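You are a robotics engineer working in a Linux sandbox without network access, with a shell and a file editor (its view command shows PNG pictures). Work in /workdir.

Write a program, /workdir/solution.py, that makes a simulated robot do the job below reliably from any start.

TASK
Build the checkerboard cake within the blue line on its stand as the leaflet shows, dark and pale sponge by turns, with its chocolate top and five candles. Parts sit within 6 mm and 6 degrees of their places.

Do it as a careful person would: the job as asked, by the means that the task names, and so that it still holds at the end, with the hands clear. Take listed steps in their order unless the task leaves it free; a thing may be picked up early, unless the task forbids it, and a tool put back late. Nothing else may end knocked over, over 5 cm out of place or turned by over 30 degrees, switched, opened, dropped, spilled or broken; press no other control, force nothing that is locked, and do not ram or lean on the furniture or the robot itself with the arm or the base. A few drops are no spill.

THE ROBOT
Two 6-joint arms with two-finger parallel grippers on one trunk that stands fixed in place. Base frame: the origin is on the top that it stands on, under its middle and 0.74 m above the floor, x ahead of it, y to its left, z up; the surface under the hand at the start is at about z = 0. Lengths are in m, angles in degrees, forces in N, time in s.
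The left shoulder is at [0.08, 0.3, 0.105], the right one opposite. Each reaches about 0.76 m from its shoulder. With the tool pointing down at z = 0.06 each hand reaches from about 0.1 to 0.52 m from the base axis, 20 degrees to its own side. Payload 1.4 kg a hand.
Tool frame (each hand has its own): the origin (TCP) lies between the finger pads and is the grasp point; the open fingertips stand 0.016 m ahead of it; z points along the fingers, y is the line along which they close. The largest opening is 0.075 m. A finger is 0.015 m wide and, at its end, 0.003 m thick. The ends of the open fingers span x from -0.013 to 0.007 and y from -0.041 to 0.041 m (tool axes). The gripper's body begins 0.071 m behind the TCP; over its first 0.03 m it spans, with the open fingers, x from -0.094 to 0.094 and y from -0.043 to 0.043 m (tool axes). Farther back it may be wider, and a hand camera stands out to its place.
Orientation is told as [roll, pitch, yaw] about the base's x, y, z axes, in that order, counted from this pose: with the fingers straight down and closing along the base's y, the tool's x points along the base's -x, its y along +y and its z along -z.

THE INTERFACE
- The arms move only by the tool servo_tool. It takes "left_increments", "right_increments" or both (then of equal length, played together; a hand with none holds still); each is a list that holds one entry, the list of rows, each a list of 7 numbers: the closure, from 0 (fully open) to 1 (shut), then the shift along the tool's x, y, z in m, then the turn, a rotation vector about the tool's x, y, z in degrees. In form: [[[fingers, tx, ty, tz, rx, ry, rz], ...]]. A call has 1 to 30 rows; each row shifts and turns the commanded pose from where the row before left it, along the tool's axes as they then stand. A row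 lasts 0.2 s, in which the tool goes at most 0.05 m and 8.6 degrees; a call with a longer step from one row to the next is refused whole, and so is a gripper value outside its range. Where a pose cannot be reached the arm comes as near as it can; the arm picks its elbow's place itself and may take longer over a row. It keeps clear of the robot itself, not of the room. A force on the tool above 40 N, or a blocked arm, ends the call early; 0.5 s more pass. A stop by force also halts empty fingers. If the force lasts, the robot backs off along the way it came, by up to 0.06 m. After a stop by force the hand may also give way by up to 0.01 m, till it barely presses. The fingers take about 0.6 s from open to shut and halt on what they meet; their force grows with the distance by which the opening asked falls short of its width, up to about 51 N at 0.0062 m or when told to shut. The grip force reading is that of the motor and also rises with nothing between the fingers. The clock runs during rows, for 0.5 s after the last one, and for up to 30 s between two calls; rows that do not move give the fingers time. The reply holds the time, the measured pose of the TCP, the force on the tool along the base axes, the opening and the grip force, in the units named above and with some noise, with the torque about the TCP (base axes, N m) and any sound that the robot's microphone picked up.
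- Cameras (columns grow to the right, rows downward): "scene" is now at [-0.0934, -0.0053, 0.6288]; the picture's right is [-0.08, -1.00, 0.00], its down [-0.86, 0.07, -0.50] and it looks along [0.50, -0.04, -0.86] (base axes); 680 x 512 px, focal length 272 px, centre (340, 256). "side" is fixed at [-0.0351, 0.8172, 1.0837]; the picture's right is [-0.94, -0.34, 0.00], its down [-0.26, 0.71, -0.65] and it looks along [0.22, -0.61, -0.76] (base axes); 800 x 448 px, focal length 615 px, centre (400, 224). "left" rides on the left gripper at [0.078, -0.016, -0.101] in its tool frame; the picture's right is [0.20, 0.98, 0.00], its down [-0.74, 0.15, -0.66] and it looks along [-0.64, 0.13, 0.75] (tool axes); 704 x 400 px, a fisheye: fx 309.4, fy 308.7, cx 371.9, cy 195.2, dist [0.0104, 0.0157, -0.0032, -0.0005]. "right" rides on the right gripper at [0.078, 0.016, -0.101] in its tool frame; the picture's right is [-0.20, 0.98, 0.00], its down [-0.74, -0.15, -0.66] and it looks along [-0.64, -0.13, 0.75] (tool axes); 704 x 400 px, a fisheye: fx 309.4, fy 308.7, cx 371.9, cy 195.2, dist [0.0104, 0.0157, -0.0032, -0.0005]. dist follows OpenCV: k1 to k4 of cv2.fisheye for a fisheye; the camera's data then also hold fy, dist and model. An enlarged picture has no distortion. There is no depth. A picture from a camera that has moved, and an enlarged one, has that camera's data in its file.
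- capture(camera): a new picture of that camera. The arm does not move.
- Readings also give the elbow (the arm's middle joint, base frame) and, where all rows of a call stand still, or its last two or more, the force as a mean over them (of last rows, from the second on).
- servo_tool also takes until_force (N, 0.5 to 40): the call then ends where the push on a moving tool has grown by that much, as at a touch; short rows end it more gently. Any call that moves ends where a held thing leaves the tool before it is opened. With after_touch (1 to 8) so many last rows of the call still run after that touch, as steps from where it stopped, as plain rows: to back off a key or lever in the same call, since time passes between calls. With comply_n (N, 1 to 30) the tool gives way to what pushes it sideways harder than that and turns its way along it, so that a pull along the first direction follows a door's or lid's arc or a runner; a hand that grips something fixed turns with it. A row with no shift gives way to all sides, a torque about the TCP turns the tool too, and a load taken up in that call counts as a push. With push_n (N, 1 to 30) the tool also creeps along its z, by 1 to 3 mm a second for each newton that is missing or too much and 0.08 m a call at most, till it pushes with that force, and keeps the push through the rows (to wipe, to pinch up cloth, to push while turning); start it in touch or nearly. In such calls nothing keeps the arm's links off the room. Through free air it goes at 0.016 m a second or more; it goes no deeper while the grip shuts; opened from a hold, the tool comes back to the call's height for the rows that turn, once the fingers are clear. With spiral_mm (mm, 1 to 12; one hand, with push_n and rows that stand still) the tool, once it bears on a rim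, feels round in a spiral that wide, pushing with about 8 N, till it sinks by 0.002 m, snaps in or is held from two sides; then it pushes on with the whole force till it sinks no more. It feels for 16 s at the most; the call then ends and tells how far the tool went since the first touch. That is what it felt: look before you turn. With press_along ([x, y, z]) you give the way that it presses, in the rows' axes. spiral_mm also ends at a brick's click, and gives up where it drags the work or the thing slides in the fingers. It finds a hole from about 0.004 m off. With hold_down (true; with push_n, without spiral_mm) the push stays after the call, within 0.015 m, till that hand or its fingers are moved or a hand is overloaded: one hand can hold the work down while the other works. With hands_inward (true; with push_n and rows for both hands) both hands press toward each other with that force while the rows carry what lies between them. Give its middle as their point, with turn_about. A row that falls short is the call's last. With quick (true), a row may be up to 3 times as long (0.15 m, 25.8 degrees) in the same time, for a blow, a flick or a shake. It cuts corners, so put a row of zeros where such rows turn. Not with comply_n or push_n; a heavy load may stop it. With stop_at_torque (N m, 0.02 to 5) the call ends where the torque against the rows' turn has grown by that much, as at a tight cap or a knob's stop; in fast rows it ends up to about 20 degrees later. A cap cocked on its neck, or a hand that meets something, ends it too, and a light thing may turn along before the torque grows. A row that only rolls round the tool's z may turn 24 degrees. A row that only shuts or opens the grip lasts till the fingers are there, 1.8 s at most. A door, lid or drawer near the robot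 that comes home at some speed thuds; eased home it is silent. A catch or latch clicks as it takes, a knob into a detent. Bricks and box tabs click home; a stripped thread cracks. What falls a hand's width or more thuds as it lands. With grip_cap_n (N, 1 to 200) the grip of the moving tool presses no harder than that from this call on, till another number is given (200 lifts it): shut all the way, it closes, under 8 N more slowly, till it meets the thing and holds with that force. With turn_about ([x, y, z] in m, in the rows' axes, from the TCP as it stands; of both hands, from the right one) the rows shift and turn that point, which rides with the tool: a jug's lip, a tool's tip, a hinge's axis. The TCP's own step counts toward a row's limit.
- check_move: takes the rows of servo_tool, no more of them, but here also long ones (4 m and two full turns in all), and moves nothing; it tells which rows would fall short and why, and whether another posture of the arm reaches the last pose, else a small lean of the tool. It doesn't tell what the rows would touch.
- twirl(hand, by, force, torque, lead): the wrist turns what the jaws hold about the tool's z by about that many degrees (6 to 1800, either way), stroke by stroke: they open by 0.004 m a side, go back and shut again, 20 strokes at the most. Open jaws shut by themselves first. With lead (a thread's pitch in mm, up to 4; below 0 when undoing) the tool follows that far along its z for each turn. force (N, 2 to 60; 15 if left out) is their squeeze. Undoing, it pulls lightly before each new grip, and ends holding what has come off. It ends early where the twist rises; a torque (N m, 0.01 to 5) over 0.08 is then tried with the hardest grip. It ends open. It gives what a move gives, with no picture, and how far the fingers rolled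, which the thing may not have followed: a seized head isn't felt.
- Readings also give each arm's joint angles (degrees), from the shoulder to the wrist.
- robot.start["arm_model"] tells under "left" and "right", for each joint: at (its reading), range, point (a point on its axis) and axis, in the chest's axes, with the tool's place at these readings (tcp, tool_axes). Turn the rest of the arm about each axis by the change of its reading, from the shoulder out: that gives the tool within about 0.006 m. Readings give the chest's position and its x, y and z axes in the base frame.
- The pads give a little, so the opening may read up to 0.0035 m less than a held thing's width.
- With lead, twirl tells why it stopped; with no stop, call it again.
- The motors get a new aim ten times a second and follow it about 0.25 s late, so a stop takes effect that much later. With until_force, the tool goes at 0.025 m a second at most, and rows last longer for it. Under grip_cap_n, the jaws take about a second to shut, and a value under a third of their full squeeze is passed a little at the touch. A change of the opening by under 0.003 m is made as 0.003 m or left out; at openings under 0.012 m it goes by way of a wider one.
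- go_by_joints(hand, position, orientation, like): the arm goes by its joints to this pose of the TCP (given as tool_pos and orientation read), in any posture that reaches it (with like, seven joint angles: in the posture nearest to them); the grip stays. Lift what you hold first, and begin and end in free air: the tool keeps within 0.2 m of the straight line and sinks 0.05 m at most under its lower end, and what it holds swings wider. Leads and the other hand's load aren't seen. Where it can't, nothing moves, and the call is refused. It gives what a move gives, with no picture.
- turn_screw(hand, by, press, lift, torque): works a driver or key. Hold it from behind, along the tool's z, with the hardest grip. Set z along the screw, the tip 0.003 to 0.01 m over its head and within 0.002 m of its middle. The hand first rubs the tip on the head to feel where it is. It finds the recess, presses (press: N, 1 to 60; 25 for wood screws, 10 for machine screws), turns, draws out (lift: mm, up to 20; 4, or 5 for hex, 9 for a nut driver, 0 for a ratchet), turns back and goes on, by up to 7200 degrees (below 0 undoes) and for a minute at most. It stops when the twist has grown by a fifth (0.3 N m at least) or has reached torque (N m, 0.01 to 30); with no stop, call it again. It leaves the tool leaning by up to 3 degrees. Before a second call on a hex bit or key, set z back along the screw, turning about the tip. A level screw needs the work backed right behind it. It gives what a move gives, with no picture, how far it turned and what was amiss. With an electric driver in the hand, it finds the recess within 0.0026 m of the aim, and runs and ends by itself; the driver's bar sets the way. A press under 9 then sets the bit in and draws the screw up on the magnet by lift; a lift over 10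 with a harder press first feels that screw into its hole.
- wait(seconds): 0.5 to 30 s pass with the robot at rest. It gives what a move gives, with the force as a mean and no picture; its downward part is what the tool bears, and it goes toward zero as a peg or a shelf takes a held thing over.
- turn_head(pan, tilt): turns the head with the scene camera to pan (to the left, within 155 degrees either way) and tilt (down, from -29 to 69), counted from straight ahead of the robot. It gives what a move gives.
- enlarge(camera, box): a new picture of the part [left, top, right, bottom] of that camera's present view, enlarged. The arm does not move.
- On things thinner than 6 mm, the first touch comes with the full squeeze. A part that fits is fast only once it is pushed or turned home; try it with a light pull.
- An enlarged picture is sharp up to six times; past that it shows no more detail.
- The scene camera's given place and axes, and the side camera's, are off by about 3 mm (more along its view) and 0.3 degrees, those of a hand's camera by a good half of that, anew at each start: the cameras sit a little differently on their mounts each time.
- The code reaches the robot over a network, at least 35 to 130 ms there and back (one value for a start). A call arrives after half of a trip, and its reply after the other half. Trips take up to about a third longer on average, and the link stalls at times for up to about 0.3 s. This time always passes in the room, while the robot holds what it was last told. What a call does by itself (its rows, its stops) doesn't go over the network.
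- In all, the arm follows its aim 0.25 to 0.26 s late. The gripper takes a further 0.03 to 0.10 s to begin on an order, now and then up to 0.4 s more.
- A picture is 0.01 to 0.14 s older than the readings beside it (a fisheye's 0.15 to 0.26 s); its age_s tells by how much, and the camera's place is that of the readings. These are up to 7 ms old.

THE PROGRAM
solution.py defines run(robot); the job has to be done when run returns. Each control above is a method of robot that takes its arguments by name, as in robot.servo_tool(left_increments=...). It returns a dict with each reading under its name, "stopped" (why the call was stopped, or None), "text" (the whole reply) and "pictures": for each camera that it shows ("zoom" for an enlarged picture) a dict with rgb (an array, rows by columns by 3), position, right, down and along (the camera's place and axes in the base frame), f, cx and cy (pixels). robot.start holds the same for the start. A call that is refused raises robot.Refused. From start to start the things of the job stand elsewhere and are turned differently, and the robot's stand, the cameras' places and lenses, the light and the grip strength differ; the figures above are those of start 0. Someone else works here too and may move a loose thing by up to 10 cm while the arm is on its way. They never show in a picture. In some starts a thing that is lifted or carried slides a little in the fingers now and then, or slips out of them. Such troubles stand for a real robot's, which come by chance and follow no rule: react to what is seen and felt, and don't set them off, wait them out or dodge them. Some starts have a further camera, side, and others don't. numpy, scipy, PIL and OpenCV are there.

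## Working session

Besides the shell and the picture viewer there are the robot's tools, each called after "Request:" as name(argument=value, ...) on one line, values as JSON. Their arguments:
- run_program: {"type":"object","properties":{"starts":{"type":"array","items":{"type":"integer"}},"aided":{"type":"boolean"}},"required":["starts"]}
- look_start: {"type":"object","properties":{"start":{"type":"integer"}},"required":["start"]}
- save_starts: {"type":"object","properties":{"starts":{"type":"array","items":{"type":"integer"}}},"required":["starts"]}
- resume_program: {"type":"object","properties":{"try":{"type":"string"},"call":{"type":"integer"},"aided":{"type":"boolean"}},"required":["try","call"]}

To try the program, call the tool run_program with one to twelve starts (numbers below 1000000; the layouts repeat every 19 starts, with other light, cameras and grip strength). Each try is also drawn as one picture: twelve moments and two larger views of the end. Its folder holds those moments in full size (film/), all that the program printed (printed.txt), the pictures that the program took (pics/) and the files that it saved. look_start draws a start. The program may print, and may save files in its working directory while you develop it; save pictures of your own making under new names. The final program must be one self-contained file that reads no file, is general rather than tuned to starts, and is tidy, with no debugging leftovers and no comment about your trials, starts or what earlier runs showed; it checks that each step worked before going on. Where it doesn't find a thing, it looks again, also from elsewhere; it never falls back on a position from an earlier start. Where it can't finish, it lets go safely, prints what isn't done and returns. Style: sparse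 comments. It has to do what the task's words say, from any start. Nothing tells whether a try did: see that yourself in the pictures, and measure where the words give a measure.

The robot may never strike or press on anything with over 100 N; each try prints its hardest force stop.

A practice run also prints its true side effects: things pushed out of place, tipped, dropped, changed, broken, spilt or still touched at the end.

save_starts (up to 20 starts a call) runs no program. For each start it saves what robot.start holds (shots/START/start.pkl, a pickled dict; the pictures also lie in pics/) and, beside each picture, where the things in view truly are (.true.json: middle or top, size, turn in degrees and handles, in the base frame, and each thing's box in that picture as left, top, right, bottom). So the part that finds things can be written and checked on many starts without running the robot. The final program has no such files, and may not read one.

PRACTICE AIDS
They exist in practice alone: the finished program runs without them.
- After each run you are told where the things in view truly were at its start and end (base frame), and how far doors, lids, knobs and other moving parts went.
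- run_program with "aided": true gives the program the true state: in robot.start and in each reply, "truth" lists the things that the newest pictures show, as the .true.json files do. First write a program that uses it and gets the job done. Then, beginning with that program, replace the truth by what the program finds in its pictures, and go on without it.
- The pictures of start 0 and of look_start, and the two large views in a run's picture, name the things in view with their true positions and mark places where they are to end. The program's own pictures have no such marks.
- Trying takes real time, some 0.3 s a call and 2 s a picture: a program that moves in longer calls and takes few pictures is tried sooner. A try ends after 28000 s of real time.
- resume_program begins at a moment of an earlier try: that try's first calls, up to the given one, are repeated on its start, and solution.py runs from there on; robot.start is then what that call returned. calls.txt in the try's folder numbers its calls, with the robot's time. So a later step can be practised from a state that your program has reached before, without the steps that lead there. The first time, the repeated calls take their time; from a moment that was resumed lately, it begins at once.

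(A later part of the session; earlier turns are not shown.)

```bash
cd /workdir; cat src/c_arm.py src/d_table.py
```

```text
# ---------------------------------------------------------------- arms

SHOULDER, LINKS, ELBOW = (0.02, 0.105), np.array([0.264, 0.2523, 0.074]), 13.75
WRIST = np.array([-0.044, 0, -0.1663])
LIMITS = np.array([[-125, -70, 30, -80, -70, -112], [125, 110, 168, 83, 70, 112]])
SHAKE = np.outer([0.4, -0.35, 0.3, -0.25, 0.2, -0.15, 0.1, 0], [1, 1, -1.3, 1.5, 1.5, 1.5])
OPEN = 0.0755
# Cuts through a finger: place along the tool's z, extent along x, thickness.
FINGER = [(0.016, -0.004, 0.007, 0.003), (0., -0.013, 0.007, 0.006), (-0.03, -0.03, 0.004, 0.018),
          (-0.05, -0.055, 0., 0.028), (-0.07, -0.085, -0.002, 0.028)]
PAD = np.array([0.001, 0, 0.011])
TIP = np.array([0.006, 0.0015, 0.016])
# How far off the readings may be: the joints (degrees) and the arm's foot (m).
DOUBT = np.array([1, 1, 1.5, 3, 3, 3, 0.004, 0.004, 0.004])


def skeleton(q):
    """Shoulder, elbow, forearm's end and wrist, from the arm's foot."""
    slopes = np.radians(np.cumsum(q[1:4]) - [0, ELBOW, 0])
    r = np.cumsum(np.r_[SHOULDER[0], LINKS * np.sin(slopes)])
    z = np.cumsum(np.r_[SHOULDER[1], LINKS * np.cos(slopes)])
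    return np.c_[r * np.cos(np.radians(q[0])), r * np.sin(np.radians(q[0])), z]


def forward(q):
    R = turn(UP * np.radians(q[0])) @ Rotation.from_euler('YXZ', [sum(q[1:4]) - 180, *q[4:]], True).as_matrix() @ DOWN
    return Pose(skeleton(q)[-1] - R @ WRIST, R)


def inverse(pose):
    wrist = pose.at(WRIST)
    swing = heading(wrist)
    pitch, yaw, roll = Rotation.from_matrix(turn(-UP * np.radians(swing)) @ pose.R @ DOWN).as_euler('YXZ', True)
    a, b, c = LINKS
    r = norm(wrist[:2]) + c * np.sin(np.radians(pitch)) - SHOULDER[0]
    z = wrist[2] + c * np.cos(np.radians(pitch)) - SHOULDER[1]
    bend = np.arccos(np.clip((r * r + z * z - a * a - b * b) / (2 * a * b), -1, 1))
    shoulder = np.degrees(np.arctan2(r, z) - np.arctan2(b * np.sin(bend), a + b * np.cos(bend)))
    elbow = np.degrees(bend) + ELBOW
    return np.array([swing, shoulder, elbow, 180 + pitch - shoulder - elbow, yaw, roll])


def box(xs, ys, zs):
    return np.array([[x, y, z] for z in zs for x in xs for y in ys], float)


def hand_blocks(width):
    """Convex blocks that make up the fingers and the gripper's body, in the tool's axes."""
    blocks = []
    for side in (1, -1):
        cuts = [box((x0, x1), side * (width / 2 + np.array([0, t])), [z]) for z, x0, x1, t in FINGER]
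        blocks += [np.vstack(pair) for pair in zip(cuts, cuts[1:])]
    half = max(0.045, width / 2 + 0.03)
    return blocks + [box((-0.094, 0.006), (-half, half), (-0.1, -0.066))]


class Arm:
    """One arm, with a model of how its true pose differs from its readings."""

    def __init__(self, robot, side):
        self.robot, self.side = robot, side
        self.foot = np.r_[np.add(robot.start['arm_model'][side]['point'][0], robot.start['chest position'])[:2], 0]
        self.error, self.sightings = np.zeros(len(DOUBT)), []
        self.closure, self.held, self.squash, self.bias = 0., None, None, np.zeros(3)
        self.read(robot.start)
        self.aim, self.sent, self.slack = self.q, self.q, np.zeros(6)
        self.mount = forward(self.q).shifted(self.foot).inverse() * camera_pose(robot.start['pictures'][side])
        self.lens = self.mount
        self.gain = white_balance(View(robot.start['pictures'][side]), self.pose.p[1])

    def read(self, reply):
        R = Rotation.from_euler('xyz', reply[f'{self.side}_orientation'], True).as_matrix() @ DOWN
        self.q = inverse(Pose(reply[f'{self.side}_tool_pos'] - self.foot, R))
        self.width = reply[f'{self.side}_width']

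    def tool(self, q, error=None):
        error = self.error if error is None else error
        return forward(q + error[:6]).shifted(self.foot + error[6:])

    @property
    def pose(self):
        return self.tool(self.q)

    @property
    def load(self):
        return self.held.put(self.pose * self.held.pose)

    def solve(self, pose, spare=0.):
        """The joint readings that put the tool there, or None."""
        q = inverse(pose.shifted(-self.foot - self.error[6:])) - self.error[:6]
        return q if (q > LIMITS[0] + spare).all() and (q < LIMITS[1] - spare).all() else None

    def reach(self, pose):
        q = self.solve(pose, -2)
        if q is None:
            raise Trouble(f'the {self.side} hand cannot reach its goal')
        return q

    def points(self, width):
        """Points on the fingers, the body and the camera, in the tool's axes."""
        blocks = hand_blocks(width)
        stalk = np.linspace([0, 0, -0.09], self.mount.p, 5)
        camera = self.mount.at(box((-0.015, 0.015), (-0.015, 0.015), (-0.028, 0.002)))
        return np.vstack([np.linspace(b[:4], b[4:], 3).reshape(-1, 3) for b in blocks] + [stalk, camera])

    def blocks(self):
        joints = np.vstack([0 * UP, skeleton(self.q + self.error[:6])]) + self.foot
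        cube = box(*[(-0.02, 0.02)] * 3)
        links = [np.vstack([a + cube, b + cube]) for a, b in zip(joints, [*joints[1:], self.pose.at(WRIST * [1, 0, 0.6])])]
        return links + [self.pose.at(b) for b in (*hand_blocks(self.width), self.points(self.width)[-13:])]

    def view(self, picture, margin):
        aside = (forward(self.q).shifted(self.foot) * self.mount).inverse() * camera_pose(picture)
        view = View(picture, self.gain, self.pose * self.lens * aside)
        view.cover([self.pose.at(block) for block in hand_blocks(self.width)], margin)
        return view

    def look(self, *close):
        """A picture from the hand and, if any things are named, an enlarged one of these."""
        picture = self.robot.capture(camera=self.side)['pictures'][self.side]
        self.q = inverse((camera_pose(picture) * self.mount.inverse()).shifted(-self.foot))
        views = [self.view(picture, 0.002)]
        if close:
            uv = views[0].project(np.vstack([thing.hull() for thing in close]))
            size = np.array(views[0].free.shape[::-1])
            box = [*np.clip(uv.min(0) - 20, 0, size - 60), *np.clip(uv.max(0) + 20, 60, size)]
            reply = self.robot.enlarge(camera=self.side, box=[int(v) for v in box])
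            views.append(self.view(reply['pictures']['zoom'], 0.0005))
        return views

    def find_tips(self, views):
        """Corrects the camera's place on the hand by where the open fingertips stand in these pictures."""
        view, light = views[-1], np.max([view.image[..., 1] for view in views], 0)
        tips = (TIP + [0, self.width / 2, 0]) * [[1, 1, 1], [1, -1, 1]]
        across = []
        for uv in view.project(self.pose.at(tips)):
            window = uv + np.stack(np.meshgrid(*[np.arange(-15, 15, 0.25)] * 2), -1)
            patch = sample(light, window)
            dark = patch < (np.percentile(patch, 4) + np.median(patch[:16])) / 2
            row = len(dark) - np.argmin(dark.sum(1)[::-1] >= 12)
            if row == len(dark):
                return
            ray = view.rays(window[row][dark[row]].mean(0)) @ self.pose.R
            across.append(np.eye(3) - np.outer(ray, ray))
        place = np.linalg.solve(sum(across), sum(m @ tip for m, tip in zip(across, tips)))
        note('  tips', (place - self.mount.p) * 1e3, [round(norm(m @ (tip - place)) * 1e3, 2) for m, tip in zip(across, tips)])  #dev
        if norm(place - self.mount.p) < 0.009 and norm(across[0] @ (tips[0] - place)) < 0.0008:
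            self.lens = Pose(place, self.mount.R)

    def learn(self):
        """Refines the model with the sightings of level things whose places are known."""

        def misses(x):
            rows = []
            for q, seen, true, tilt in self.sightings:
                pose = self.tool(q, x * DOUBT) * self.lens * seen
                rows += [(pose.p - true) / [0.002, 0.002, 0.0015], pose.axis[:2] / tilt]
            rows = np.concatenate(rows)
            return np.r_[rows / (1 + rows ** 2 / 9) ** 0.3, x]

        if self.sightings:
            self.error = least_squares(misses, self.error / DOUBT, max_nfev=12).x * DOUBT

    def play(self, path, **options):
        """Runs through these joint angles, one a row, and comes to rest."""
        self.aim = path[-1]
        path = np.array([*path, self.aim, self.aim]) - self.slack
        for part in np.split(path, range(30, len(path), 30)):
            poses = [forward(q) for q in (self.sent, *part)]
            steps = [a.inverse() * b for a, b in zip(poses, poses[1:])]
            rows = [[self.closure, *s.p.tolist(), *np.degrees(turn_vector(s.R)).tolist()] for s in steps]
            reply = self.robot.servo_tool(**{f'{self.side}_increments': [rows]}, **options)
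            self.read(reply)
            self.sent = part[-1]
            if reply['stopped']:
                self.aim, self.sent, self.slack = self.q, self.q, np.zeros(6)
                raise Trouble(f'the {self.side} arm was stopped: {reply["stopped"]}')

    def steps(self, goals, pace):
        """Rows from the present aim through these joint angles, at most `pace` metres each."""
        path = [self.aim]
        for goal in goals:
            poses = [forward(q) for q in np.linspace(path[-1], goal, 7)]
            rate = max(max(norm(b.p - a.p) / pace, norm(turn_vector(a.R.T @ b.R)) / min(4 * pace, 0.13))
                       for a, b in zip(poses, poses[1:]))
            path += list(np.linspace(path[-1], goal, int(6 * rate) + 2)[1:])
        return path[1:]

    def line(self, goal, pace=0.012):
        start = self.tool(self.aim)
        count = int(norm(goal.p - start.p) / 0.02) + 1
        return self.steps([self.reach(start.towards(goal, share)) for share in np.linspace(0, 1, count + 1)[1:]], pace)

    def move(self, goal, pace=0.012):
        self.play(self.line(goal, pace))

    def settle(self, goal, within=0.001):
        """Moves in a line and ends with a fading shake, which frees the joints from their friction."""
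        for _ in range(4):
            path = self.line(goal)
            self.play([*path, *(path[-1] + SHAKE)])
            miss = norm((self.pose.p - goal.p) * [1, 1, 0.4])
            note('    off', (self.pose.p - goal.p) * 1e3, self.q - self.aim, self.slack)  #dev
            self.slack = np.clip(self.slack + (0.4 if miss < 0.0015 else 0.6) * (self.q - self.aim), -2.5, 2.5)
            if miss < within:
                break

    def ease(self, step, sway=0., pace=0.002, shake=0.5):
        """Shifts the tool slowly, with a tremble against friction and a circling that lets a part find its hole."""
        start, count = self.tool(self.aim), int(norm(step) / pace) + 1
        path = []
        for k in range(1, count + 7):
            size = min(k / 2, 1, (count + 6 - k) / 6)
            shift = min(k / count, 1) * step + size * sway * spokes(5)[k % 5]
            path.append(self.reach(start.shifted(shift)) + size * shake * SHAKE[0] * (-1) ** k)
        self.play(path)
        note('    eased', (self.pose.p - start.p - step) * 1e3, self.q - self.aim)  #dev

    def raised(self, q, level):
        """The same pose at this height, leaning out as far as the reach demands."""
        pose = self.tool(q)
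        out = unit((pose.p - self.foot) * [1, 1, 0])
        for lean in np.radians(np.arange(0, 60, 2.)):
            p = np.r_[pose.p[:2], max(level, pose.p[2])] - 0.1 * lean * out * (norm(pose.p - self.foot) > 0.4)
            lifted = self.solve(Pose(p, turn(lean * np.cross(out, UP)) @ pose.R), -2)
            if lifted is not None:
                return lifted
        return q

    def fingers(self, width, force=None):
        """Opens or shuts the fingers and waits till they stand still."""
        self.closure = float(np.clip(1 - width / OPEN, 0, 1))
        for _ in range(4):
            before = self.width
            rows = {f'{self.side}_increments': [[[self.closure, 0, 0, 0, 0, 0, 0]] * 4]}
            self.read(self.robot.servo_tool(**rows, **({'grip_cap_n': force} if force else {})))
            if min(abs(self.width - before), abs(self.width - width)) < 0.0012:
                break
# ---------------------------------------------------------------- the table

LAYERS = [[('large', a), ('small', b), ('round', a)] for a, b in (('dark', 'pale'), ('pale', 'dark'), ('dark', 'pale'))]
PARTS = [*LAYERS[0], *LAYERS[1], *LAYERS[2], ('top', 'dark')] + [('candle', None)] * 5


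class Table:
    """Keeps the map of the table and moves the arms over it."""

    def __init__(self, robot):
        self.robot = robot
        self.arms = [Arm(robot, side) for side in ('right', 'left')]
        self.head = robot.start['pictures']['scene']
        self.gain = white_balance(View(self.head), 0.)
        self.loose, self.spots, self.stray, self.tries = [], [], None, 0
        self.cake, self.found = [Thing('stand', None, Pose([0.42, -0.15, PLATE_Z]))], False
        self.posts = [Thing('post', None, Pose(p)) for p in (0 * UP, *(arm.foot for arm in self.arms))]

    @property
    def stand(self):
        return self.cake[0]

    def others(self, *skip):
        return [thing for thing in self.loose + self.cake if thing not in skip]

    def room(self, points, *skip):
        """The least distance of these points from the board, the leaflet and all things but the skipped ones."""
        x, _, z = points.T
        middle = self.stand.pose.p[0]
        gaps = [z.min(), np.hypot(np.maximum(middle - 0.21 - x, 0), np.maximum(z - BOARD_Z, 0)).min(),
                (middle + np.minimum(0.13 + 0.55 * z, 0.2) - x).min()]
        for thing in self.others(*skip) + self.posts:
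            near = points[norm(points[:, :2] - thing.pose.p[:2]) < thing.radius + 0.08]
            gaps += [thing.gap(near).min()] if len(near) else []
        return min(gaps)

    def travel(self, arm, goal, margin=0.02):
        """Takes the hand to these joint angles, over whatever lies between."""
        points = arm.points(arm.width)
        if arm.held:
            points = np.vstack([points, arm.held.hull()])
        low = min(arm.tool(q).p[2] for q in (arm.aim, goal))
        best = None
        for level in np.arange(low, 0.32, 0.015):
            ends = [arm.raised(q, level) for q in (arm.aim, goal)]
            count = int(abs(ends[1] - ends[0]).max() / 2) + 2
            gap = min(self.room(arm.tool(q).at(points)) for q in np.linspace(*ends, count))
            if best is None or gap > best[0]:
                best = gap, ends
            if gap >= margin + 0.015 * bool(arm.held):
                break
        arm.play(arm.steps([*best[1], goal], 0.02 if arm.held else 0.035))

    def park(self, arm, swing=40., reach=0.27):
        """Holds the hand high, turned outward by `swing` degrees."""
        swing *= np.sign(arm.foot[1])
        pose = Pose(arm.foot, turn(UP * np.radians(swing))) * Pose([reach, 0, 0.23], attitude(0, 38))
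        goal = arm.solve(pose, -2)
        if abs(goal - arm.aim).max() > 6:
            self.travel(arm, goal, 0.04 if self.found else 0.15)

    def scene(self, centre, span):
        """An enlarged picture from the head of the place within `span` of `centre`."""
        ray = centre - self.head['position']
        self.robot.turn_head(pan=float(heading(ray)), tilt=float(min(angle(ray, ray * [1, 1, 0]), 68)))
        half = min(self.head['f'] * span / norm(ray), 330)
        cx, cy = self.head['cx'], self.head['cy']
        box = [int(v) for v in (cx - half, cy - 0.75 * half, cx + half, cy + 0.75 * half)]
        view = View(self.robot.enlarge(camera='scene', box=box)['pictures']['zoom'], self.gain)
        view.cover([block for arm in self.arms for block in arm.blocks()])
        return view

    def missing(self):
        wanted = PARTS[len(self.cake) - 1:]
        for thing in self.loose:
            wanted.remove((thing.kind, thing.tone))
        return wanted

    def inspect(self, arm, point, twist=0.):
        """A picture of this point from the hand, held well above it."""
        ray = (point - arm.foot) * [1, 1, 0]
        height = max(0.16, max(thing.hull()[:, 2].max() for thing in self.cake) + 0.07)
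        for reach in np.arange(np.clip(norm(ray) - 0.035, 0.28, 0.45), 0.2, -0.02):
            for lean in range(16, 50, 4):
                goal = arm.solve(Pose(arm.foot + unit(ray) * reach + height * UP, attitude(heading(ray) + twist, lean)))
                if goal is not None:
                    self.travel(arm, goal, 0.035)
                    return arm.look()[0]
        raise Trouble(f'the {arm.side} hand cannot get a view')

    def fit_cake(self, views, place, hiding=(), shift=0.005):
        """Fits the outside of the cake, thought to stand level at this place, to the pictures."""
        level = Pose(place) * self.stand.pose.inverse()
        outer, inner = [], list(hiding)
        for thing in self.cake:
            (outer if thing.kind in ('stand', 'large', 'top') else inner).append(thing.put(level * thing.pose))
        return Fit(views, outer, inner, shift, 0.7)

    def move_cake(self, pose, first=0):
        """Records a new pose for one part of the cake, which takes the later ones along."""
        motion = pose * self.cake[first].pose.inverse()
        for thing in self.cake[first:]:
            thing.pose = motion * thing.pose

    def find_cake(self):
        """Finds the stand, and what is on it, from the head."""
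        for swing in (40, 0, -30):
            for arm in self.arms:
                self.park(arm, swing)
            for y in (0, 0.3, -0.3, 0.6):
                centre = np.array([0.38, self.stand.pose.p[1] + y, PLATE_Z])
                view = self.scene(centre, 0.28)
                places = [p for _, p in candidates(view, 'stand', None, centre, 0.25, PLATE_Z)]
                for place in [self.stand.pose.p] * self.found + places:
                    fit = self.fit_cake([view], place, shift=0.015)
                    note('  stand', fit.quality, fit.count, fit.pose.p * 1e3)  #dev
                    if fit.quality > 0.6 and fit.count > 80:
                        self.move_cake(levelled(fit.pose, view.eye, PLATE_Z))
                        self.gain, self.found = white_balance(view, fit.pose.p[1]), True
                        return
        raise Trouble('the stand is nowhere to be seen')

    def scan(self, centre):
        """The loose parts in one picture from the head, as (score, thing)."""
        view = self.scene(centre, 0.28)
        view.cover([thing.hull() for thing in self.cake + [self.stray] if thing])
        found = []
        for kind, tone in set(PARTS[len(self.cake) - 1:]):
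            if kind == 'candle':
                for score, thing in upright_candles(view, centre, 0.25, RACK_Z):
                    fit = fit_part([view], thing, self.cake, 0.002, 1.)
                    note('  candle?', thing.pose.p * 1e3, score, fit.quality, fit.count)  #dev
                    found += [(100 * score, thing)] * bool(fit.quality > 0.4 and fit.count > 20)
                continue
            for fit in detect(view, kind, tone, centre, 0.25, [BOARD_Z], self.cake):
                pose = fit.pose
                if angle(pose.axis, UP) < 5:
                    pose = levelled(pose, view.eye, BOARD_Z if pose.p[0] > self.stand.pose.p[0] - 0.2 else 0.)
                if self.room(pose.p[None] + 0.03 * UP) > 0 and abs(fit.pose.p[2] - 0.015) < 0.035:
                    found.append((fit.quality * fit.count * (2 if kind == 'round' else 1), fit.things[0].put(pose)))
        return found

    def survey(self):
        """Maps the loose parts anew, moving the arms out of the line of sight till all have been seen well."""
        self.loose, found = [], [(1e4, self.stray)] * bool(self.stray)
        for arm in self.arms:
            self.park(arm)
        rounds = [(None, 0, 0, y) for y in (0, 0.3, -0.3)]
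        rounds += [(arm, *place, np.sign(arm.foot[1]) * 0.3) for arm in self.arms for place in ((-50, 0.42), (0, 0.27))]
        for index, (arm, swing, reach, y) in enumerate(rounds):
            if arm:
                self.park(arm, swing, reach)
            self.loose = []
            found += self.scan(np.array([0.32, self.stand.pose.p[1] + y, 0.02]))
            weakest = 1000
            for score, thing in sorted(found, key=lambda f: -f[0]):
                apart = all(norm((thing.pose.p - other.pose.p)[:2]) > 0.7 * max(thing.radius + other.radius, 0.03)
                            for other in self.loose)
                if apart and (thing.kind, thing.tone) in self.missing():
                    self.loose.append(thing)
                    weakest = min(weakest, score)
            note('survey', index, len(self.missing()), weakest)  #dev
            if not self.missing() and weakest > 60:
                break
        for arm in self.arms:
            self.park(arm)
        self.spots = self.spots or [thing.pose.p for thing in self.loose if abs(thing.pose.p[2] - BOARD_Z) < 1e-6]
        for t in self.loose: note(' ', t, t.pose.p * 1e3, angle(t.pose.axis, UP), miss(t))  #dev

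    def calibrate(self, arm):
        """Compares what the hand's camera sees of the larger things with the map, from several poses."""
        marks = [self.stand] + [thing for thing in self.loose if thing.kind != 'candle' and thing.pose.axis[2] > 0.9999]
        large = sorted((mark for mark in marks if mark.radius > 0.06), key=lambda m: norm(m.pose.p - arm.foot))
        views = []
        for mark, twist in [(mark, twist) for mark in large[:3] for twist in (-25, 25)]:
            view = self.inspect(arm, mark.pose.p, twist)
            views.append(view)
            span = 0.025 if len(arm.sightings) > 3 else 0.06
            for thing in marks:
                if angle(thing.pose.p - view.eye, view.pose.axis) < 40:
                    feet = thing.pose.p[2] + np.array([0, -0.25, 0.25]) * span
                    fits = detect(view, thing.kind, thing.tone, thing.pose.p, span, feet, self.others(thing), 1)
                    if fits and fits[0].quality > 0.6 and fits[0].count > 50:
                        seen = view.pose.inverse() * fits[0].pose
                        arm.sightings.append((arm.q, seen, thing.pose.p, 0.006 + 3 * fits[0].spread[3:5].max()))
                        note('  learn', thing, fits[0].quality, fits[0].count, (fits[0].pose.p - thing.pose.p) * 1e3, np.degrees(fits[0].pose.axis[:2]))  #dev
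            arm.learn()
        arm.find_tips(views)
        arm.learn()
        note('calibrated', arm.side, arm.error * np.repeat([1, 1e3], [6, 3]))  #dev
        if len(arm.sightings) < 3:
            arm.sightings = []
            raise Trouble(f'the {arm.side} hand camera does not find the parts')
```

```bash
cd /workdir; cat src/e_baker.py src/z_run.py
```

```text
# ---------------------------------------------------------------- the job

Hold = namedtuple('Hold', 'height ready width asked force free')
# Height of the pads over the part's foot; opening on the way in, on the part and as asked; force; opening to let go.
# Large rings are taken by the wall, small ones from inside, and rounds by their upper half, which stays above the ring.
HOLDS = {'large': Hold(0.0085, 0.043, 0.0233, 0., 9., 0.033), 'small': Hold(0.0105, 0.012, 0.030, 0.035, 200., 0.018),
         'round': Hold(0.0195, 0.066, 0.0468, 0.0382, 6., 0.053), 'top': Hold(0.0125, 0.058, 0.0388, 0., 6., 0.048),
         'candle': Hold(0.048, 0.03, 0.0078, 0., 8., 0.02)}
# Heights over a part's place: where it is lined up, then the stops on its way down. It is let go at the last.
STOPS = {'large': (0.007, -0.001), 'small': (0.033, 0.016, 0.001), 'round': (0.031, 0.016), 'top': (0.007, -0.001),
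         'candle': (0.022, 0.01, 0.003)}
EASE = {'large': (0., 0.002), 'small': (0., 0.002), 'round': (0.0015, 0.0008), 'top': (0., 0.002), 'candle': (0.0006, 0.0012)}
SOFT = ('large', 'round', 'top')
NESTED = ('small', 'round', 'candle')
LIFT = 0.04
LEVEL = np.array([0.002, 0.002, 1e-5])
SPINS = np.arange(-180, 180, 12)
Plan = namedtuple('Plan', 'cost arm thing grip')


class Baker(Table):
    """Plans the grips and moves the parts."""

    def grips(self, kind):
        """Tool poses that hold this kind of part, in the part's axes, each with its cost."""
        for lean in range(0, 48, 4):
            for side in (np.mean(SPONGE[kind]) * np.array([1, -1]) if kind == 'large' else [0]):
                yield Pose([0, side, HOLDS[kind].height], attitude(0, lean)) * Pose(-PAD), ((lean - 12) / 14) ** 2

    def approach(self, arm, thing, pose, grip, spins, width, watched=False):
        """The easiest spin of the grip about the thing at this pose, as (cost, grip), or None."""
        options, points, spare = [], arm.points(max(width, HOLDS[thing.kind].width)), 0 if arm.held else 3
        for spin in spins:
            tool = pose.spun(spin) * grip
            if abs(wrap(heading(tool.axis - tool.R[:, 0]) - heading(pose.p - arm.foot))) < 110:
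                joints = [arm.solve(tool, spare), arm.solve(tool.shifted(LIFT * pose.axis), spare - 1.5)]
                if joints[0] is not None and joints[1] is not None:
                    parallax = angle(pose.p - self.head['position'], pose.p - tool.at(arm.lens.p))
                    cost = ((joints[0][4:] / [25, 60]) ** 2).sum() + ramp(joints[0][2], 60, 30)
                    options.append((cost + 2 * watched * ramp(parallax, 28, 8), tool))
        best = None
        for cost, tool in sorted(options, key=lambda option: option[0]):
            if best and cost > best[0]:
                break
            cost += 8 * ramp(self.room(tool.shifted(0.01 * UP).at(points), thing), 0.011, 0.002) ** 2
            if (not best or cost < best[0]) and self.room(tool.at(points), thing) > 0.001:
                best = cost, pose.inverse() * tool
        return best

    def arrival(self, arm, thing, grip, goal):
        """The easiest way to stand at the goal with the thing in this grip, as (cost, grip), or None."""
        spins = np.arange(5) * 72 if thing.kind == 'top' else SPINS
        return self.approach(arm, thing, goal, grip, spins, HOLDS[thing.kind].free, thing.kind != 'small')

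    def plan(self, thing, goal):
        """The easiest way to bring the thing to this goal in one go."""
        plans = [Plan(np.inf, None, thing, None)]
        for arm in self.arms:
            for grip, cost in self.grips(thing.kind):
                pick = self.approach(arm, thing, thing.pose, grip, SPINS, HOLDS[thing.kind].ready)
                place = pick and self.arrival(arm, thing, pick[1], goal)
                if place:
                    plans.append(Plan(cost + pick[0] + place[0] + (not arm.sightings), arm, thing, pick[1]))
        return min(plans, key=lambda plan: plan.cost)

    def free_spots(self, thing):
        """Places on the board where parts have lain and where this one would fit now, the nearest first."""
        spots = [Pose(p) for p in sorted(self.spots, key=lambda p: norm(p - thing.pose.p))]
        return [spot for spot in spots if all(norm((spot.p - other.pose.p)[:2]) > thing.radius + other.radius + 0.012
                                              for other in self.others(thing))]

    def route(self, thing, goal):
        """The easiest way to the goal, as (cost, plan, the spot where the thing is put down on the way, or None)."""
        direct = self.plan(thing, goal)
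        routes = [(direct.cost, direct, None)]
        for spot in self.free_spots(thing) if direct.cost > 5 else []:
            first = self.plan(thing, spot)
            if first.arm:
                pose, thing.pose = thing.pose, spot
                routes.append((first.cost + self.plan(thing, goal).cost + 3, first, spot))
                thing.pose = pose
        return min(routes, key=lambda route: route[0])

    def locate(self, arm, thing, tilt, first=False):
        """Measures a thing where it is expected."""
        guess, shift = thing, 0.003 if thing.kind == 'candle' else 0.008
        views = arm.look(*[thing] * (thing.kind == 'candle' and not first))
        if thing.kind == 'candle' and first:
            for _, seen in upright_candles(views[0], thing.pose.p, 0.02, thing.pose.p[2])[:1]:
                guess = seen
        fit = fit_part(views, guess, self.others(thing), shift, tilt)
        note('  locate', thing, fit.quality, fit.count, (fit.pose.p - thing.pose.p) * 1e3, np.degrees(fit.pose.axis[:2]), fit.spread[:3] * 1e3, miss(fit.things[0]))  #dev
        if fit.quality < 0.45 or fit.count < 25:
            raise Trouble(f'the {thing} is not where it was')
        R = align(thing.pose.axis, fit.pose.axis) @ thing.pose.R
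        thing.pose = fit.pose if thing.kind == 'top' else Pose(fit.pose.p, R)

    def watch(self, arm, *also):
        """Pictures of the held part. A candle is too slim to be measured without enlarging."""
        return arm.look(*[arm.load, *also] * (arm.held.kind == 'candle'))

    def check_hold(self, arm, views, first=False, sunk=False):
        """Measures how the thing sits in the fingers, in which it may have slid or swung.

        Too little is seen of a part that has sunk into its hole to search for it: it is only followed.
        """
        kind = arm.held.kind
        good = 0.6 if kind in ('top', 'candle') else 0.7

        def attempt(change, shift, tilt, wind=True):
            held = arm.held.put(arm.pose * Pose(PAD) * change * Pose(-PAD) * arm.held.pose)
            return fit_part(views, held, self.others(), shift, tilt, arm.pose, arm.squash, wind)

        steady = kind in ('round', 'candle') and not first
        fit = attempt(Pose(0 * UP), *((0.0006, 2.) if steady else (0.002, 4.)), first)
        if not sunk and (fit.quality < good or norm(fit.pose.p - arm.load.pose.p) > (0.0008 if steady else 0.002)):
            sag = -0.005 * arm.pose.R[2]
            droop = np.array([np.sign(arm.held.pose.p[1]), 0, 0] if kind == 'large' else [0, 1, 0])
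            angles = (0, 10, 25, 45, 70, 90) if kind == 'large' else (0, 8, -8, 20, -20, 35, -35)
            fits = [attempt(Pose(sag * (a == 0 or kind == 'large'), turn(np.radians(a) * droop)), 0.003, 8.) for a in angles]
            note('  slid?', fit.quality, fit.count, [(round(f.quality, 2), int(f.count)) for f in fits])  #dev
            best = max(fits, key=lambda fit: fit.quality ** 2 * fit.count)
            fit = best if best.quality ** 2 * best.count > 1.15 * fit.quality ** 2 * fit.count else fit
        note('  held', fit.quality, fit.count, (arm.pose.local(fit.pose.p) - arm.held.pose.p) * 1e3, np.degrees(fit.pose.axis[:2]), fit.spread[:3] * 1e3, arm.width * 1e3, fit.squash, miss(fit.things[0]))  #dev
        if (fit.quality < 0.5 * good or fit.count < 15) and not (sunk and kind == 'round'):
            raise Trouble(f'the {arm.held} is not seen in the hand')
        arm.held.pose, arm.squash = arm.pose.inverse() * fit.pose, fit.squash

    def holding(self, arm):
        width = HOLDS[arm.held.kind].width
        return 0.026 < arm.width < 0.0335 if arm.held.kind == 'small' else 0.6 * width - 0.0012 < arm.width < width + 0.004

    def pick(self, arm, thing, grip):
        hold = HOLDS[thing.kind]
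        tilt = 6. if thing.kind == 'small' or thing.pose.axis[2] < 0.9999 else 1.5 if thing.kind == 'candle' else 0.7
        for other in self.arms:
            if other is not arm:
                self.park(other)
        if not arm.sightings:
            self.calibrate(arm)
        arm.closure = 1 - hold.ready / OPEN
        self.travel(arm, arm.reach((thing.pose * grip).shifted(LIFT * thing.pose.axis)))
        for height in (0.026, 0):
            self.locate(arm, thing, tilt, height > 0)
            arm.settle((thing.pose * grip).shifted(height * thing.pose.axis), 0.0012 + height / 20)
        self.locate(arm, thing, tilt)
        if norm(arm.pose.p - thing.pose.at(grip.p)) > 0.005:
            raise Trouble(f'the fingers are not around the {thing}')
        arm.fingers(hold.asked, hold.force)
        note('  gripped', arm.width * 1e3, Log.me.last[arm.side + '_grip_force'])  #dev
        self.loose.remove(thing)
        self.stray = None
        arm.held, arm.bias = thing.put(arm.pose.inverse() * thing.pose), np.zeros(3)
        arm.squash = min(arm.width / hold.width, 0.92) if thing.kind in SOFT else None
        if not self.holding(arm):
            raise Trouble(f'the fingers missed the {thing}')
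        arm.move(arm.tool(arm.aim).shifted(0.03 * thing.pose.axis))
        self.check_hold(arm, self.watch(arm), True)
        slid = arm.held.pose.at(hold.height * UP) - grip.local(hold.height * UP)
        note('  slid', slid * 1e3)  #dev
        if norm(slid) > 0.008 and thing.kind != 'candle':
            raise Trouble(f'the {thing} has slid in the fingers')

    def release(self, arm):
        """Lets go, backs off and returns the thing at the pose where it was left."""
        thing = arm.load
        arm.fingers(HOLDS[thing.kind].free)
        self.back_off(arm)
        return thing

    def back_off(self, arm):
        arm.held = None
        arm.play(arm.steps([arm.raised(arm.aim, arm.pose.p[2] + h) for h in (0.018, 0.035)], 0.012))

    def set_down(self, arm, spots):
        """Puts the held thing on the first of these spots that the hand can reach, as level as it can."""
        grip = arm.held.pose.inverse()
        tilt = align(UP, arm.load.pose.axis)
        for share in (0, 0.3, 0.6, 1):
            for spot in spots:
                thing = arm.held.put(Pose(spot.p, turn(share * turn_vector(tilt))))
                goal = thing.pose.shifted((spot.p[2] - thing.hull()[:, 2].min()) * UP)
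                way = self.arrival(arm, arm.held, grip, goal.shifted(0.003 * UP))
                if way:
                    self.travel(arm, arm.reach((goal * way[1]).shifted(0.03 * UP)))
                    with suppress(Trouble):
                        self.check_hold(arm, self.watch(arm))
                    arm.ease((spot.p[2] - arm.load.hull()[:, 2].min()) * UP, pace=0.003)
                    thing = self.release(arm)
                    self.loose.append(thing.put(Pose(np.r_[thing.pose.p[:2], spot.p[2]], align(thing.pose.axis, UP) @ thing.pose.R)))
                    return
        raise Trouble(f'there is no place to put the {arm.held} down')

    def goal(self):
        """Where the next part belongs. The candles go in from the far side on."""
        index, level = len(self.cake) - 1, self.stand.pose.R
        kind = PARTS[index][0]
        if kind == 'candle':
            holes = self.cake[10].pose.at(HOLES - HOLE_DEPTH * UP)
            foot = min((arm.foot for arm in self.arms), key=lambda foot: norm(foot - self.stand.pose.p))
            empty = [hole for hole in holes if all(norm(hole - candle.pose.p) > 0.02 for candle in self.cake[11:])]
            return Pose(max(empty, key=lambda hole: norm(hole - foot)), level)
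        if kind in ('small', 'round'):
            return Pose(self.cake[-1].pose.p, level)
        return self.stand.pose * Pose(index // 3 * LAYER * UP)

    def check_cake(self, views, hiding):
        """Measures where the cake is, and where the part that takes the next one lies within it."""
        fit = self.fit_cake(views, self.stand.pose.p, hiding)
        note('  cake', fit.quality, fit.count, (fit.pose.p - self.stand.pose.p) * 1e3, np.degrees(fit.pose.axis[:2]), fit.spread[:3] * 1e3, miss(fit.things[0]))  #dev
        if fit.quality < 0.4:
            raise Trouble('the cake is not where it was')
        self.move_cake(fit.pose)
        last = self.cake[:11][-1]
        if last.kind in ('large', 'small', 'top'):
            fit = Fit(views, [last], hiding + self.others(last), LEVEL, 0.01, COARSE[1:])
            note('  last', fit.quality, fit.count, (fit.pose.p - last.pose.p) * 1e3, 'rel', self.stand.pose.local(fit.pose.p) * 1e3, heading(fit.pose.R[:, 0]), fit.spread[:3] * 1e3, miss(fit.things[0]))  #dev
            if fit.quality > 0.4:
                self.move_cake(fit.pose, self.cake.index(last))

    def top_layer(self):
        """The sponges that are open to view."""
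        return self.cake[(len(self.cake) - 2) // 3 * 3 + 1:] if 1 < len(self.cake) < 11 else []

    def seat(self, view):
        """Adds the next part to the cake if the picture shows it in its place."""
        kind, tone = PARTS[len(self.cake) - 1]
        goal, nested = self.goal(), kind in NESTED
        shift = np.array([0.0003, 0.0003, 0.005] if nested else [0.004, 0.004, 0.0006])
        fit = fit_part([view], Thing(kind, tone, goal), self.others(), shift, 3.)
        off = goal.local(fit.pose.p)
        askew = max(angle(fit.pose.axis, goal.axis), abs(heading(goal.R.T @ fit.pose.R[:, 0])) * (kind == 'top'))
        self.cake.append(fit.things[0].put(Pose(goal.at(off * [1, 1, 0]), align(fit.pose.axis, goal.axis) @ fit.pose.R)))
        shares = [colour_share(view, part, self.others(part)) for part in self.top_layer()]
        note('  seat', fit.quality, fit.count, off * 1e3, askew, np.array(shares) * 100, miss(fit.things[0]))  #dev
        placed = norm(off) < (0.004 if nested else min(0.002 + 0.0008 * self.tries, 0.0045)) and askew < (6 if nested else 3)
        if placed and fit.quality > (0.25 if nested else 0.5) and min(shares, default=1) > 0.9:
            self.tries = 0
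            return True
        self.cake.pop()
        return False

    def find_place(self, views, load):
        """Where the pictures show the place for this held part."""
        self.check_cake(views, [load])
        if load.kind == 'candle':
            fit = Fit(views[-1:], [Thing('hole', None, self.goal())], [load, *self.cake[11:]], LEVEL / 2, 0.01, FINE[2:])
            note('  hole', fit.quality, fit.count, (fit.pose.p - self.goal().p) * 1e3)  #dev
            if fit.quality > 0.5 and fit.count > 20:
                return fit.pose
        return self.goal()

    def measure(self, arm, sunk=False):
        """The poses of the held part and of its place, from one and the same view."""
        views = self.watch(arm, Thing('hole', None, self.goal()))
        self.check_hold(arm, views, sunk=sunk)
        load = arm.load.put(squashed(arm.pose, arm.squash or 1) * arm.load.pose)
        return arm.load.pose, self.find_place(views, load).shifted(-arm.bias)

    def cross_check(self, arm, held, goal):
        """Corrects the place by a picture from the head, above all along the hand camera's line of sight."""
        view, record = self.scene(goal.p + 0.02 * UP, 0.13), [thing.pose for thing in self.cake]
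        load = arm.held.put(squashed(arm.pose, arm.squash or 1) * held)
        with suppress(Trouble):
            shift = self.find_place([view], load).p - goal.p
            seen = arm.held.put(held.shifted(shift))
            for _ in range(2):
                fit = fit_part([view], seen, self.others(), 0.002, 0.5, arm.pose.shifted(shift), arm.squash)
                seen = fit.things[0]
            ray, sight = unit(held.p - view.eye), unit(held.p - arm.pose.at(arm.lens.p))
            across = np.eye(3) - np.outer(ray, ray)
            gap = across @ (seen.pose.p - held.p - shift)
            doubt = np.outer(sight, sight) + np.eye(3) * (0.02 if load.kind in NESTED else 0.4)
            step = doubt @ across @ np.linalg.solve(across @ doubt @ across + 0.015 * np.eye(3), gap)
            note('  cross', fit.quality, fit.count, 'gap', gap * 1e3, 'step', step * 1e3, 'parallax', angle(ray, sight), fit.squash)  #dev
            if fit.quality > 0.5 and fit.count > 25 and norm(arm.bias + step) < 0.006:
                arm.bias, goal = arm.bias + step, goal.shifted(-step)
        for thing, pose in zip(self.cake, record):
            thing.pose = pose
        return goal

    def line_up(self, arm, hover):
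        kind = arm.held.kind
        within = 0.0007 if kind in ('round', 'candle') else 0.0009
        for attempt in range(8):
            held, goal = self.measure(arm)
            if attempt == 1 and kind != 'small':
                goal = self.cross_check(arm, held, goal)
            error = goal.local(held.p) - hover * UP
            R = goal.spun(72 * round(heading(held.R[:, 0]) / 72)).R if kind == 'top' else align(held.axis, goal.axis) @ held.R
            askew = np.degrees(norm(turn_vector(held.R.T @ R)))
            note(' error', error * 1e3, askew, true_rel(arm.load, self))  #dev
            if attempt and norm(error[:2]) < within * (1 + attempt / 6) and abs(error[2]) < 0.003 and askew < 1.5 + attempt / 6:
                return held, goal
            arm.settle(Pose(goal.at(hover * UP), R) * arm.held.pose.inverse(), 0.8 * within)
        raise Trouble(f'the {arm.held} cannot be lined up')

    def lower(self, arm, held, goal):
        """Lowers the lined-up part and tells whether it can be let go there."""
        kind = arm.held.kind
        _, *stops = STOPS[kind]
        for stop in stops + 2 * stops[-1:]:
            height = stop
            if kind == 'round':
                # The fingertips must be able to open above the ring.
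                tips = held.local(arm.pose.at(arm.points(arm.width)))[:, 2].min()
                height = max(stop, LAYER + 0.004 - tips)
            arm.ease(goal.at(height * UP) - held.p, *EASE[kind])
            try:
                held, goal = self.measure(arm, kind in NESTED)
            except Trouble:
                return False
            *aside, above = goal.local(held.p) - height * UP
            tilt = angle(held.axis, goal.axis)
            note(' down', (goal.local(held.p) - height * UP) * 1e3, tilt, height * 1e3, true_rel(arm.load, self))  #dev
            if above > 0.006 or norm(aside) > 0.003 or tilt > (2.6 if kind == 'round' else 6) or height > stop + 0.004:
                return False
            if stop == stops[-1] and -0.003 < above < (0.002 if kind == 'round' else 0.0035):
                return True
        return False

    def place(self, arm):
        hover, *stops = STOPS[arm.held.kind]
        goal = self.goal()
        way = self.arrival(arm, arm.held, arm.held.pose.inverse(), goal.shifted((max(stops[-1], 0) + 0.003) * UP))
        if not way:
            raise Trouble(f'the {arm.held} cannot be put in its place as it is held')
        self.travel(arm, arm.reach((goal * way[1]).shifted((hover + 0.018) * UP)))
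        for _ in range(4):
            if self.lower(arm, *self.line_up(arm, hover)):
                thing = self.release(arm)
                self.tries += 1
                self.loose.append(thing)
                view = self.inspect(arm, goal.p)
                self.loose.remove(thing)
                self.check_cake([view], [thing.put(self.goal())])
                if not self.seat(view):
                    raise Trouble(f'the {thing} has not stayed in its place')
                return
            lift = hover + 0.004 - self.goal().local(arm.load.pose.p)[2]
            arm.move(arm.tool(arm.aim).shifted(max(lift, 0.005) * UP))
        raise Trouble(f'the {arm.held} does not go down into its place')

    def add(self):
        """Fetches the next part and puts it in its place, or on a spot from where it can be put there."""
        kind, tone = PARTS[len(self.cake) - 1]
        goal = self.goal().shifted(max(STOPS[kind][-1], 0) * UP)
        things = [self.stray] if self.stray else [thing for thing in self.loose if (thing.kind, thing.tone) == (kind, tone)]
        routes = [self.route(thing, goal) for thing in things]
        cost, plan, spot = min(routes, key=lambda route: route[0], default=(np.inf, None, None))
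        if cost == np.inf:
            raise Trouble(f'no {Thing(kind, tone, goal)} is within reach')
        note('PLAN', plan.thing, plan.arm.side, cost, 'lean', angle(plan.grip.axis, -UP), spot and spot.p)  #dev
        self.pick(plan.arm, plan.thing, plan.grip)
        if spot:
            self.set_down(plan.arm, [spot])
        else:
            self.place(plan.arm)

    def free_hands(self):
        for arm in self.arms:
            if arm.held and self.holding(arm):
                self.set_down(arm, self.free_spots(arm.load))
            elif arm.held:
                self.release(arm)
            elif arm.pose.p[2] < 0.08:
                self.back_off(arm)

    def find_stray(self, view):
        """The next part, if it lies on the stand or on the cake, but not in its place."""
        kind, tone = PARTS[len(self.cake) - 1]
        if kind == 'candle':
            return None
        goal = self.goal().p
        feet = goal[2] + LAYER * np.array([0.5, 1] if kind in NESTED else [0])
        for fit in detect(view, kind, tone, goal, 0.08, feet, self.cake, 3, 12.):
            thing = fit.things[0]
            note('  stray?', fit.quality, fit.count, (fit.pose.p - goal) * 1e3, angle(fit.pose.axis, UP), miss(thing))  #dev
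            if abs(fit.pose.p[2] - feet[0]) < 0.03 and (kind == 'top' or colour_share(view, thing, self.cake) > 0.8):
                flat = angle(fit.pose.axis, UP) < 4 and abs(fit.pose.p[2] - feet[-1]) < 0.01
                return thing.put(levelled(fit.pose, view.eye, feet[-1])) if flat else thing

    def review(self):
        """Compares the record of the cake with a close picture from the head."""
        view = self.scene(self.stand.pose.p + 0.05 * UP, 0.14)
        self.loose, self.stray = [], None
        with suppress(Trouble):
            self.check_cake([view], [])
        self.move_cake(levelled(self.stand.pose, view.eye, PLATE_Z))
        for candle in self.cake[11:]:
            fit = fit_part([view], candle, self.others(candle), 0.001, 3.)
            hole = Fit([view], [Thing('hole', None, candle.pose)], (), LEVEL / 2, 0.01, FINE[1:])
            note('  review', fit.quality, fit.count, (fit.pose.p - candle.pose.p) * 1e3, angle(fit.pose.axis, UP), 'hole', hole.quality, hole.count)  #dev
            if fit.quality < 0.25 and hole.quality > 0.6:
                self.cake.remove(candle)
        if self.done or self.seat(view):
            return
        self.stray = self.find_stray(view)
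        for part in self.top_layer():
            share = colour_share(view, part, self.others(part) + [self.stray] * bool(self.stray))
            note('  review', part, share)  #dev
            if share < 0.5 and not self.stray:
                del self.cake[self.cake.index(part):]
                self.stray = self.find_stray(view)
                break

    def take_stock(self):
        """Frees the hands and finds out how things stand."""
        self.free_hands()
        self.find_cake()
        self.review()
        if not self.done:
            self.survey()

    @property
    def done(self):
        return len(self.cake) > len(PARTS)
def run(robot):
    baker = Baker(robot)
    for _ in range(14):
        try:
            baker.take_stock()
            if baker.done:
                print('The cake is finished.')
                return
            while not baker.done:
                baker.add()
        except (Trouble, robot.Refused) as trouble:
            print(f'Setback: {trouble}.')
    try:
        baker.free_hands()
        for arm in baker.arms:
            baker.park(arm)
    except (Trouble, robot.Refused) as trouble:
        print(f'The hands could not be cleared: {trouble}.')
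    print('Not done:', ', '.join(str(Thing(*part, None)) for part in PARTS[len(baker.cake) - 1:]) or 'the last check')
```

```bash
cd /workdir; cat build.py; cat dev/hooks.py; cat dev/sub.py; ls dev; ls src; cat dev/brief.sh dev/n.sh
```

```text
import glob, sys, re, os
parts = [open(f).read().strip('\n') for f in sorted(glob.glob('/workdir/src/[a-y]_*.py'))]
mode = sys.argv[1] if len(sys.argv) > 1 else 'final'
if mode == 'final':
    text = '\n\n\n'.join(parts + [open('/workdir/src/z_run.py').read().strip('\n')]) + '\n'
    text = ''.join(l for l in text.splitlines(True) if not l.rstrip().endswith('#dev'))
else:
    text = '\n\n\n'.join(parts + [open('/workdir/dev/hooks.py').read(), open(f'/workdir/dev/{mode}.py').read()])
    if len(sys.argv) > 2:
        import pickle, base64
        f = open(glob.glob(f'/workdir/runs/{sys.argv[2]}*/log.pkl')[0], 'rb'); states = []
        try:
            while True:
                e = pickle.load(f)
                if e[1] == 'note:state': states.append((e[0], e[2]['state']))
        except EOFError: pass
        print([(n, len(s['cake']) - 1) for n, s in states])
        text += f'RESUME = {base64.b64encode(pickle.dumps(dict(states)[int(sys.argv[3])]))!r}\n'
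text = text.replace('__MOST__', os.environ.get('MOST', '8'))
open('/workdir/solution.py', 'w').write(text)
compile(text, 'solution.py', 'exec'); print(mode, text.count('\n'), 'lines')
import pickle, time
np.set_printoptions(precision=1, suppress=True, linewidth=200)
class Log:
    me = None
    def __init__(s, robot):
        s._r = robot; s.Refused = robot.Refused; s.start = robot.start; s.n = 0; s.pic = 0; s.truth = robot.start.get('truth'); Log.me = s
        s._f = open('log.pkl', 'wb'); s._t = open('notes.txt', 'w'); s._put('start', {}, robot.start); s.t0 = time.time()
    def _put(s, name, kw, r):
        q = {k: v for k, v in r.items() if k not in ('pictures', 'text')}
        q['pictures'] = {c: {k: v for k, v in p.items() if k != 'rgb'} for c, p in r.get('pictures', {}).items()}
        s.pic += len(q['pictures']); s.last = {**getattr(s, '__dict__').get('last', {}), **r}
        if r.get('truth'): s.truth = r['truth']
        if r.get('stopped') or 'sound' in r.get('text', '').lower() or 'hear' in r.get('text', '').lower():
            q['text'] = r.get('text'); note('TEXT', r.get('stopped'), [l for l in r['text'].splitlines() if 'sound' in l.lower() or 'hear' in l.lower()])
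        pickle.dump((s.n, name, kw, q), s._f); s._f.flush()
    def __getattr__(s, name):
        def call(**kw):
            s.n += 1
            r = getattr(s._r, name)(**kw)
            s._put(name, kw, r)
            return r
        return call
def note(*a):
    s = Log.me
    if s: print(f'c{s.n} p{s.pic}' + (f' [{time.time() - s.t0:.0f}s cpu {time.process_time():.0f}]' if a[0] in ('PLAN', 'END') else ''), *[round(float(x), 2) if isinstance(x, (float, np.floating)) else x for x in a], file=s._t, flush=True)
def keep(tag, **kw):
    s = Log.me
    if s: pickle.dump((s.n, 'note:' + tag, dict(kw, pic=s.pic), {}), s._f); s._f.flush()
NAMES={'birthday candle':('candle',None),'cake stand':('stand',None),'chocolate cake top':('top','dark'),'chocolate sponge round':('round','dark'),'vanilla sponge round':('round','pale'),'large chocolate sponge ring':('large','dark'),'large vanilla sponge ring':('large','pale'),'small chocolate sponge ring':('small','dark'),'small vanilla sponge ring':('small','pale')}
def true_of(t):
    s = Log.me
    if not s or not s.truth: return None
    T = s.truth['things'] if isinstance(s.truth, dict) else s.truth
    T = [x for x in T if NAMES.get(x['name']) == (t.kind, t.tone)]
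    mid = t.pose.at([0, 0, {'stand': -.02, 'top': .012, 'candle': .035}.get(t.kind, .013)])
    return (min(T, key=lambda x: norm(x['centre'] - mid)), mid) if T else None
def miss(t):
    r = true_of(t)
    return '' if r is None else f"| true {np.array(r[0]['centre']) * 1e3} t{r[0].get('tilt')} miss {(r[1] - r[0]['centre']) * 1e3}"
def true_rel(t, b):
    ref = b.cake[10] if t.kind == 'candle' else b.cake[-1] if t.kind in ('small', 'round') else b.stand
    if not true_of(t) or not true_of(ref): return ''
    if t.kind != 'candle':
        return f"| true rel {(np.array(true_of(t)[0]['centre']) - true_of(ref)[0]['centre']) * 1e3 - [0, 0, (ref is b.stand) * (33 + 26 * ((len(b.cake) - 1) // 3) - (t.kind == 'top') * 1.5)]} t{true_of(t)[0]['tilt']}"
    top = true_of(b.cake[10])[0]; c = np.array(true_of(t)[0]['centre']) - [0, 0, .035]
    holes = np.array(top['centre']) + (HOLES * [1, 1, 0]) @ turn(UP * np.radians(wrap(top['yaw'] + 90, 72))).T + [0, 0, -.0115 + .004]
    return f'| true rel {(c - holes[norm(c - holes).argmin()]) * 1e3}'
import zlib
def pack(t): return (t.kind, t.tone, t.pose.p, t.pose.R)
def keep_fit(fit, views, things, others, shift, tilt, reaches, jaws, squash):
    if Log.me and len(reaches) < 7:
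        keep('fit', views=[(v.number, v.gain, v.pose.p, v.pose.R, zlib.compress(v.free.tobytes(), 1)) for v in views], things=[pack(t) for t in things], others=[pack(t) for t in others], shift=shift, tilt=tilt, reaches=reaches, jaws=jaws and (jaws.p, jaws.R), squash=squash)
def freeze(b):
    def conv(o):
        if isinstance(o, (Pose, Thing, Arm)): return {'__c': type(o).__name__, **{k: conv(v) for k, v in vars(o).items() if k != 'robot'}}
        if isinstance(o, (list, tuple)): return type(o)(conv(v) for v in o)
        if isinstance(o, dict): return {k: conv(v) for k, v in o.items() if k != 'rgb'}
        return o
    keep('state', state={k: conv(v) for k, v in vars(b).items() if k != 'robot'})
def thaw(state, robot):
    def conv(o):
        if isinstance(o, dict) and '__c' in o:
            x = object.__new__(globals()[o['__c']]); vars(x).update({k: conv(v) for k, v in o.items() if k != '__c'})
            if o['__c'] == 'Arm': x.robot = robot
            return x
        if isinstance(o, (list, tuple)): return type(o)(conv(v) for v in o)
        if isinstance(o, dict): return {k: conv(v) for k, v in o.items()}
        return o
    b = object.__new__(Baker); vars(b).update(conv(state)); b.robot = robot
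    return b
def guarded(f):
    def run(robot):
        import traceback
        try: f(robot)
        except Exception as e:
            note('CRASH', traceback.format_exc()); print('CRASH', repr(e)[:150], traceback.extract_tb(e.__traceback__)[-1].lineno)
    return run
RESUME = None
def begin(robot):
    import base64
    b = thaw(pickle.loads(base64.b64decode(RESUME)), robot) if RESUME else Baker(robot)
    for a in b.arms: vars(a).setdefault('bias', np.zeros(3))
    vars(b).setdefault('tries', 0); vars(b).setdefault('stray', None)
    return b
def sub(p,*pairs):
    p='/workdir/src/'+p if '/' not in p else p
    s=open(p).read()
    for a,b in zip(pairs[::2],pairs[1::2]):
        assert s.count(a)==1,(p,s.count(a),a); s=s.replace(a,b)
    open(p,'w').write(s)
def between(p,a,b,new):
    p='/workdir/src/'+p
    s=open(p).read(); i=s.index(a); j=s.index(b,i+1) if b else len(s)
    open(p,'w').write(s[:i]+new+s[j:])
__pycache__
an1.py
an2.py
an3.py
bias.py
brief.sh
col.py
col2.py
crop.py
devlog.py
disc.pkl
e1.py
e2.py
e3.py
e4.py
e5.py
e6.py
e7.py
ev.py
grip.py
hooks.py
kin.py
lib.py
m.py
meas.py
meas2.py
meas3.py
meas4.py
mont.py
mot0.py
moved.py
n.sh
pale.pkl
replay.py
rounds.py
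sub.py
t1.py
t10.py
t11.py
t12.py
t13.py
t14.py
t15.py
t16.py
t17.py
t18.py
t19.py
t2.py
t20.py
t21.py
t22.py
t23.py
t24.py
t25.py
t26.py
t27.py
t28.py
t29.py
t3.py
t30.py
t31.py
t4.py
t5.py
t6.py
t7.py
t8.py
t9.py
vis0.py
x_candle.py
x_carry.py
x_full.py
x_grip.py
x_layer.py
x_reach.py
x_survey.py
a_geom.py
b_vision.py
c_arm.py
d_table.py
e_baker.py
z_run.py
#!/bin/bash
# brief.sh RUN : one line per part
for d in /workdir/runs/$1*; do echo "== $d"; sed -E 's/ +/ /g; s/\[ /[/g; s/ \]/]/g' $d/notes.txt | awk '/ error /{n++; next} / down /{ if(n) printf " E%d", n; n=0; $1=$2=$3=""; printf "%s", substr($0,3); next} / seat /{ $1=$2=""; sub(/\] \[[^]]*\] \| /,"] "); sub(/miss.*/,""); printf "%s", $0; next} /slid\?/{printf " slid?"; next} /PLAN/{ if(n) printf " E%d",n; n=0; sub(/PLAN /,""); sub(/ lean.*/,""); printf "\n%s", $0} /TROUBLE|CRASH/{ if(n) printf " E%d",n; n=0; printf "\n  %s", substr($0,1,110)} END{print ""}' | cut -c1-${2:-260}; done
#!/bin/bash
# n.sh RUN FROMCALL TOCALL [regex] [width]
sed -E 's/ +/ /g; s/\[ /[/g; s/ \]/]/g; s/np.float64//g' /workdir/runs/$1*/notes.txt | awk -v a=$2 -v b=$3 '{n=substr($1,2)+0} n>=a && n<=b' | grep -E "${4:-.}" | grep -v " off " | cut -c1-${5:-190}
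```

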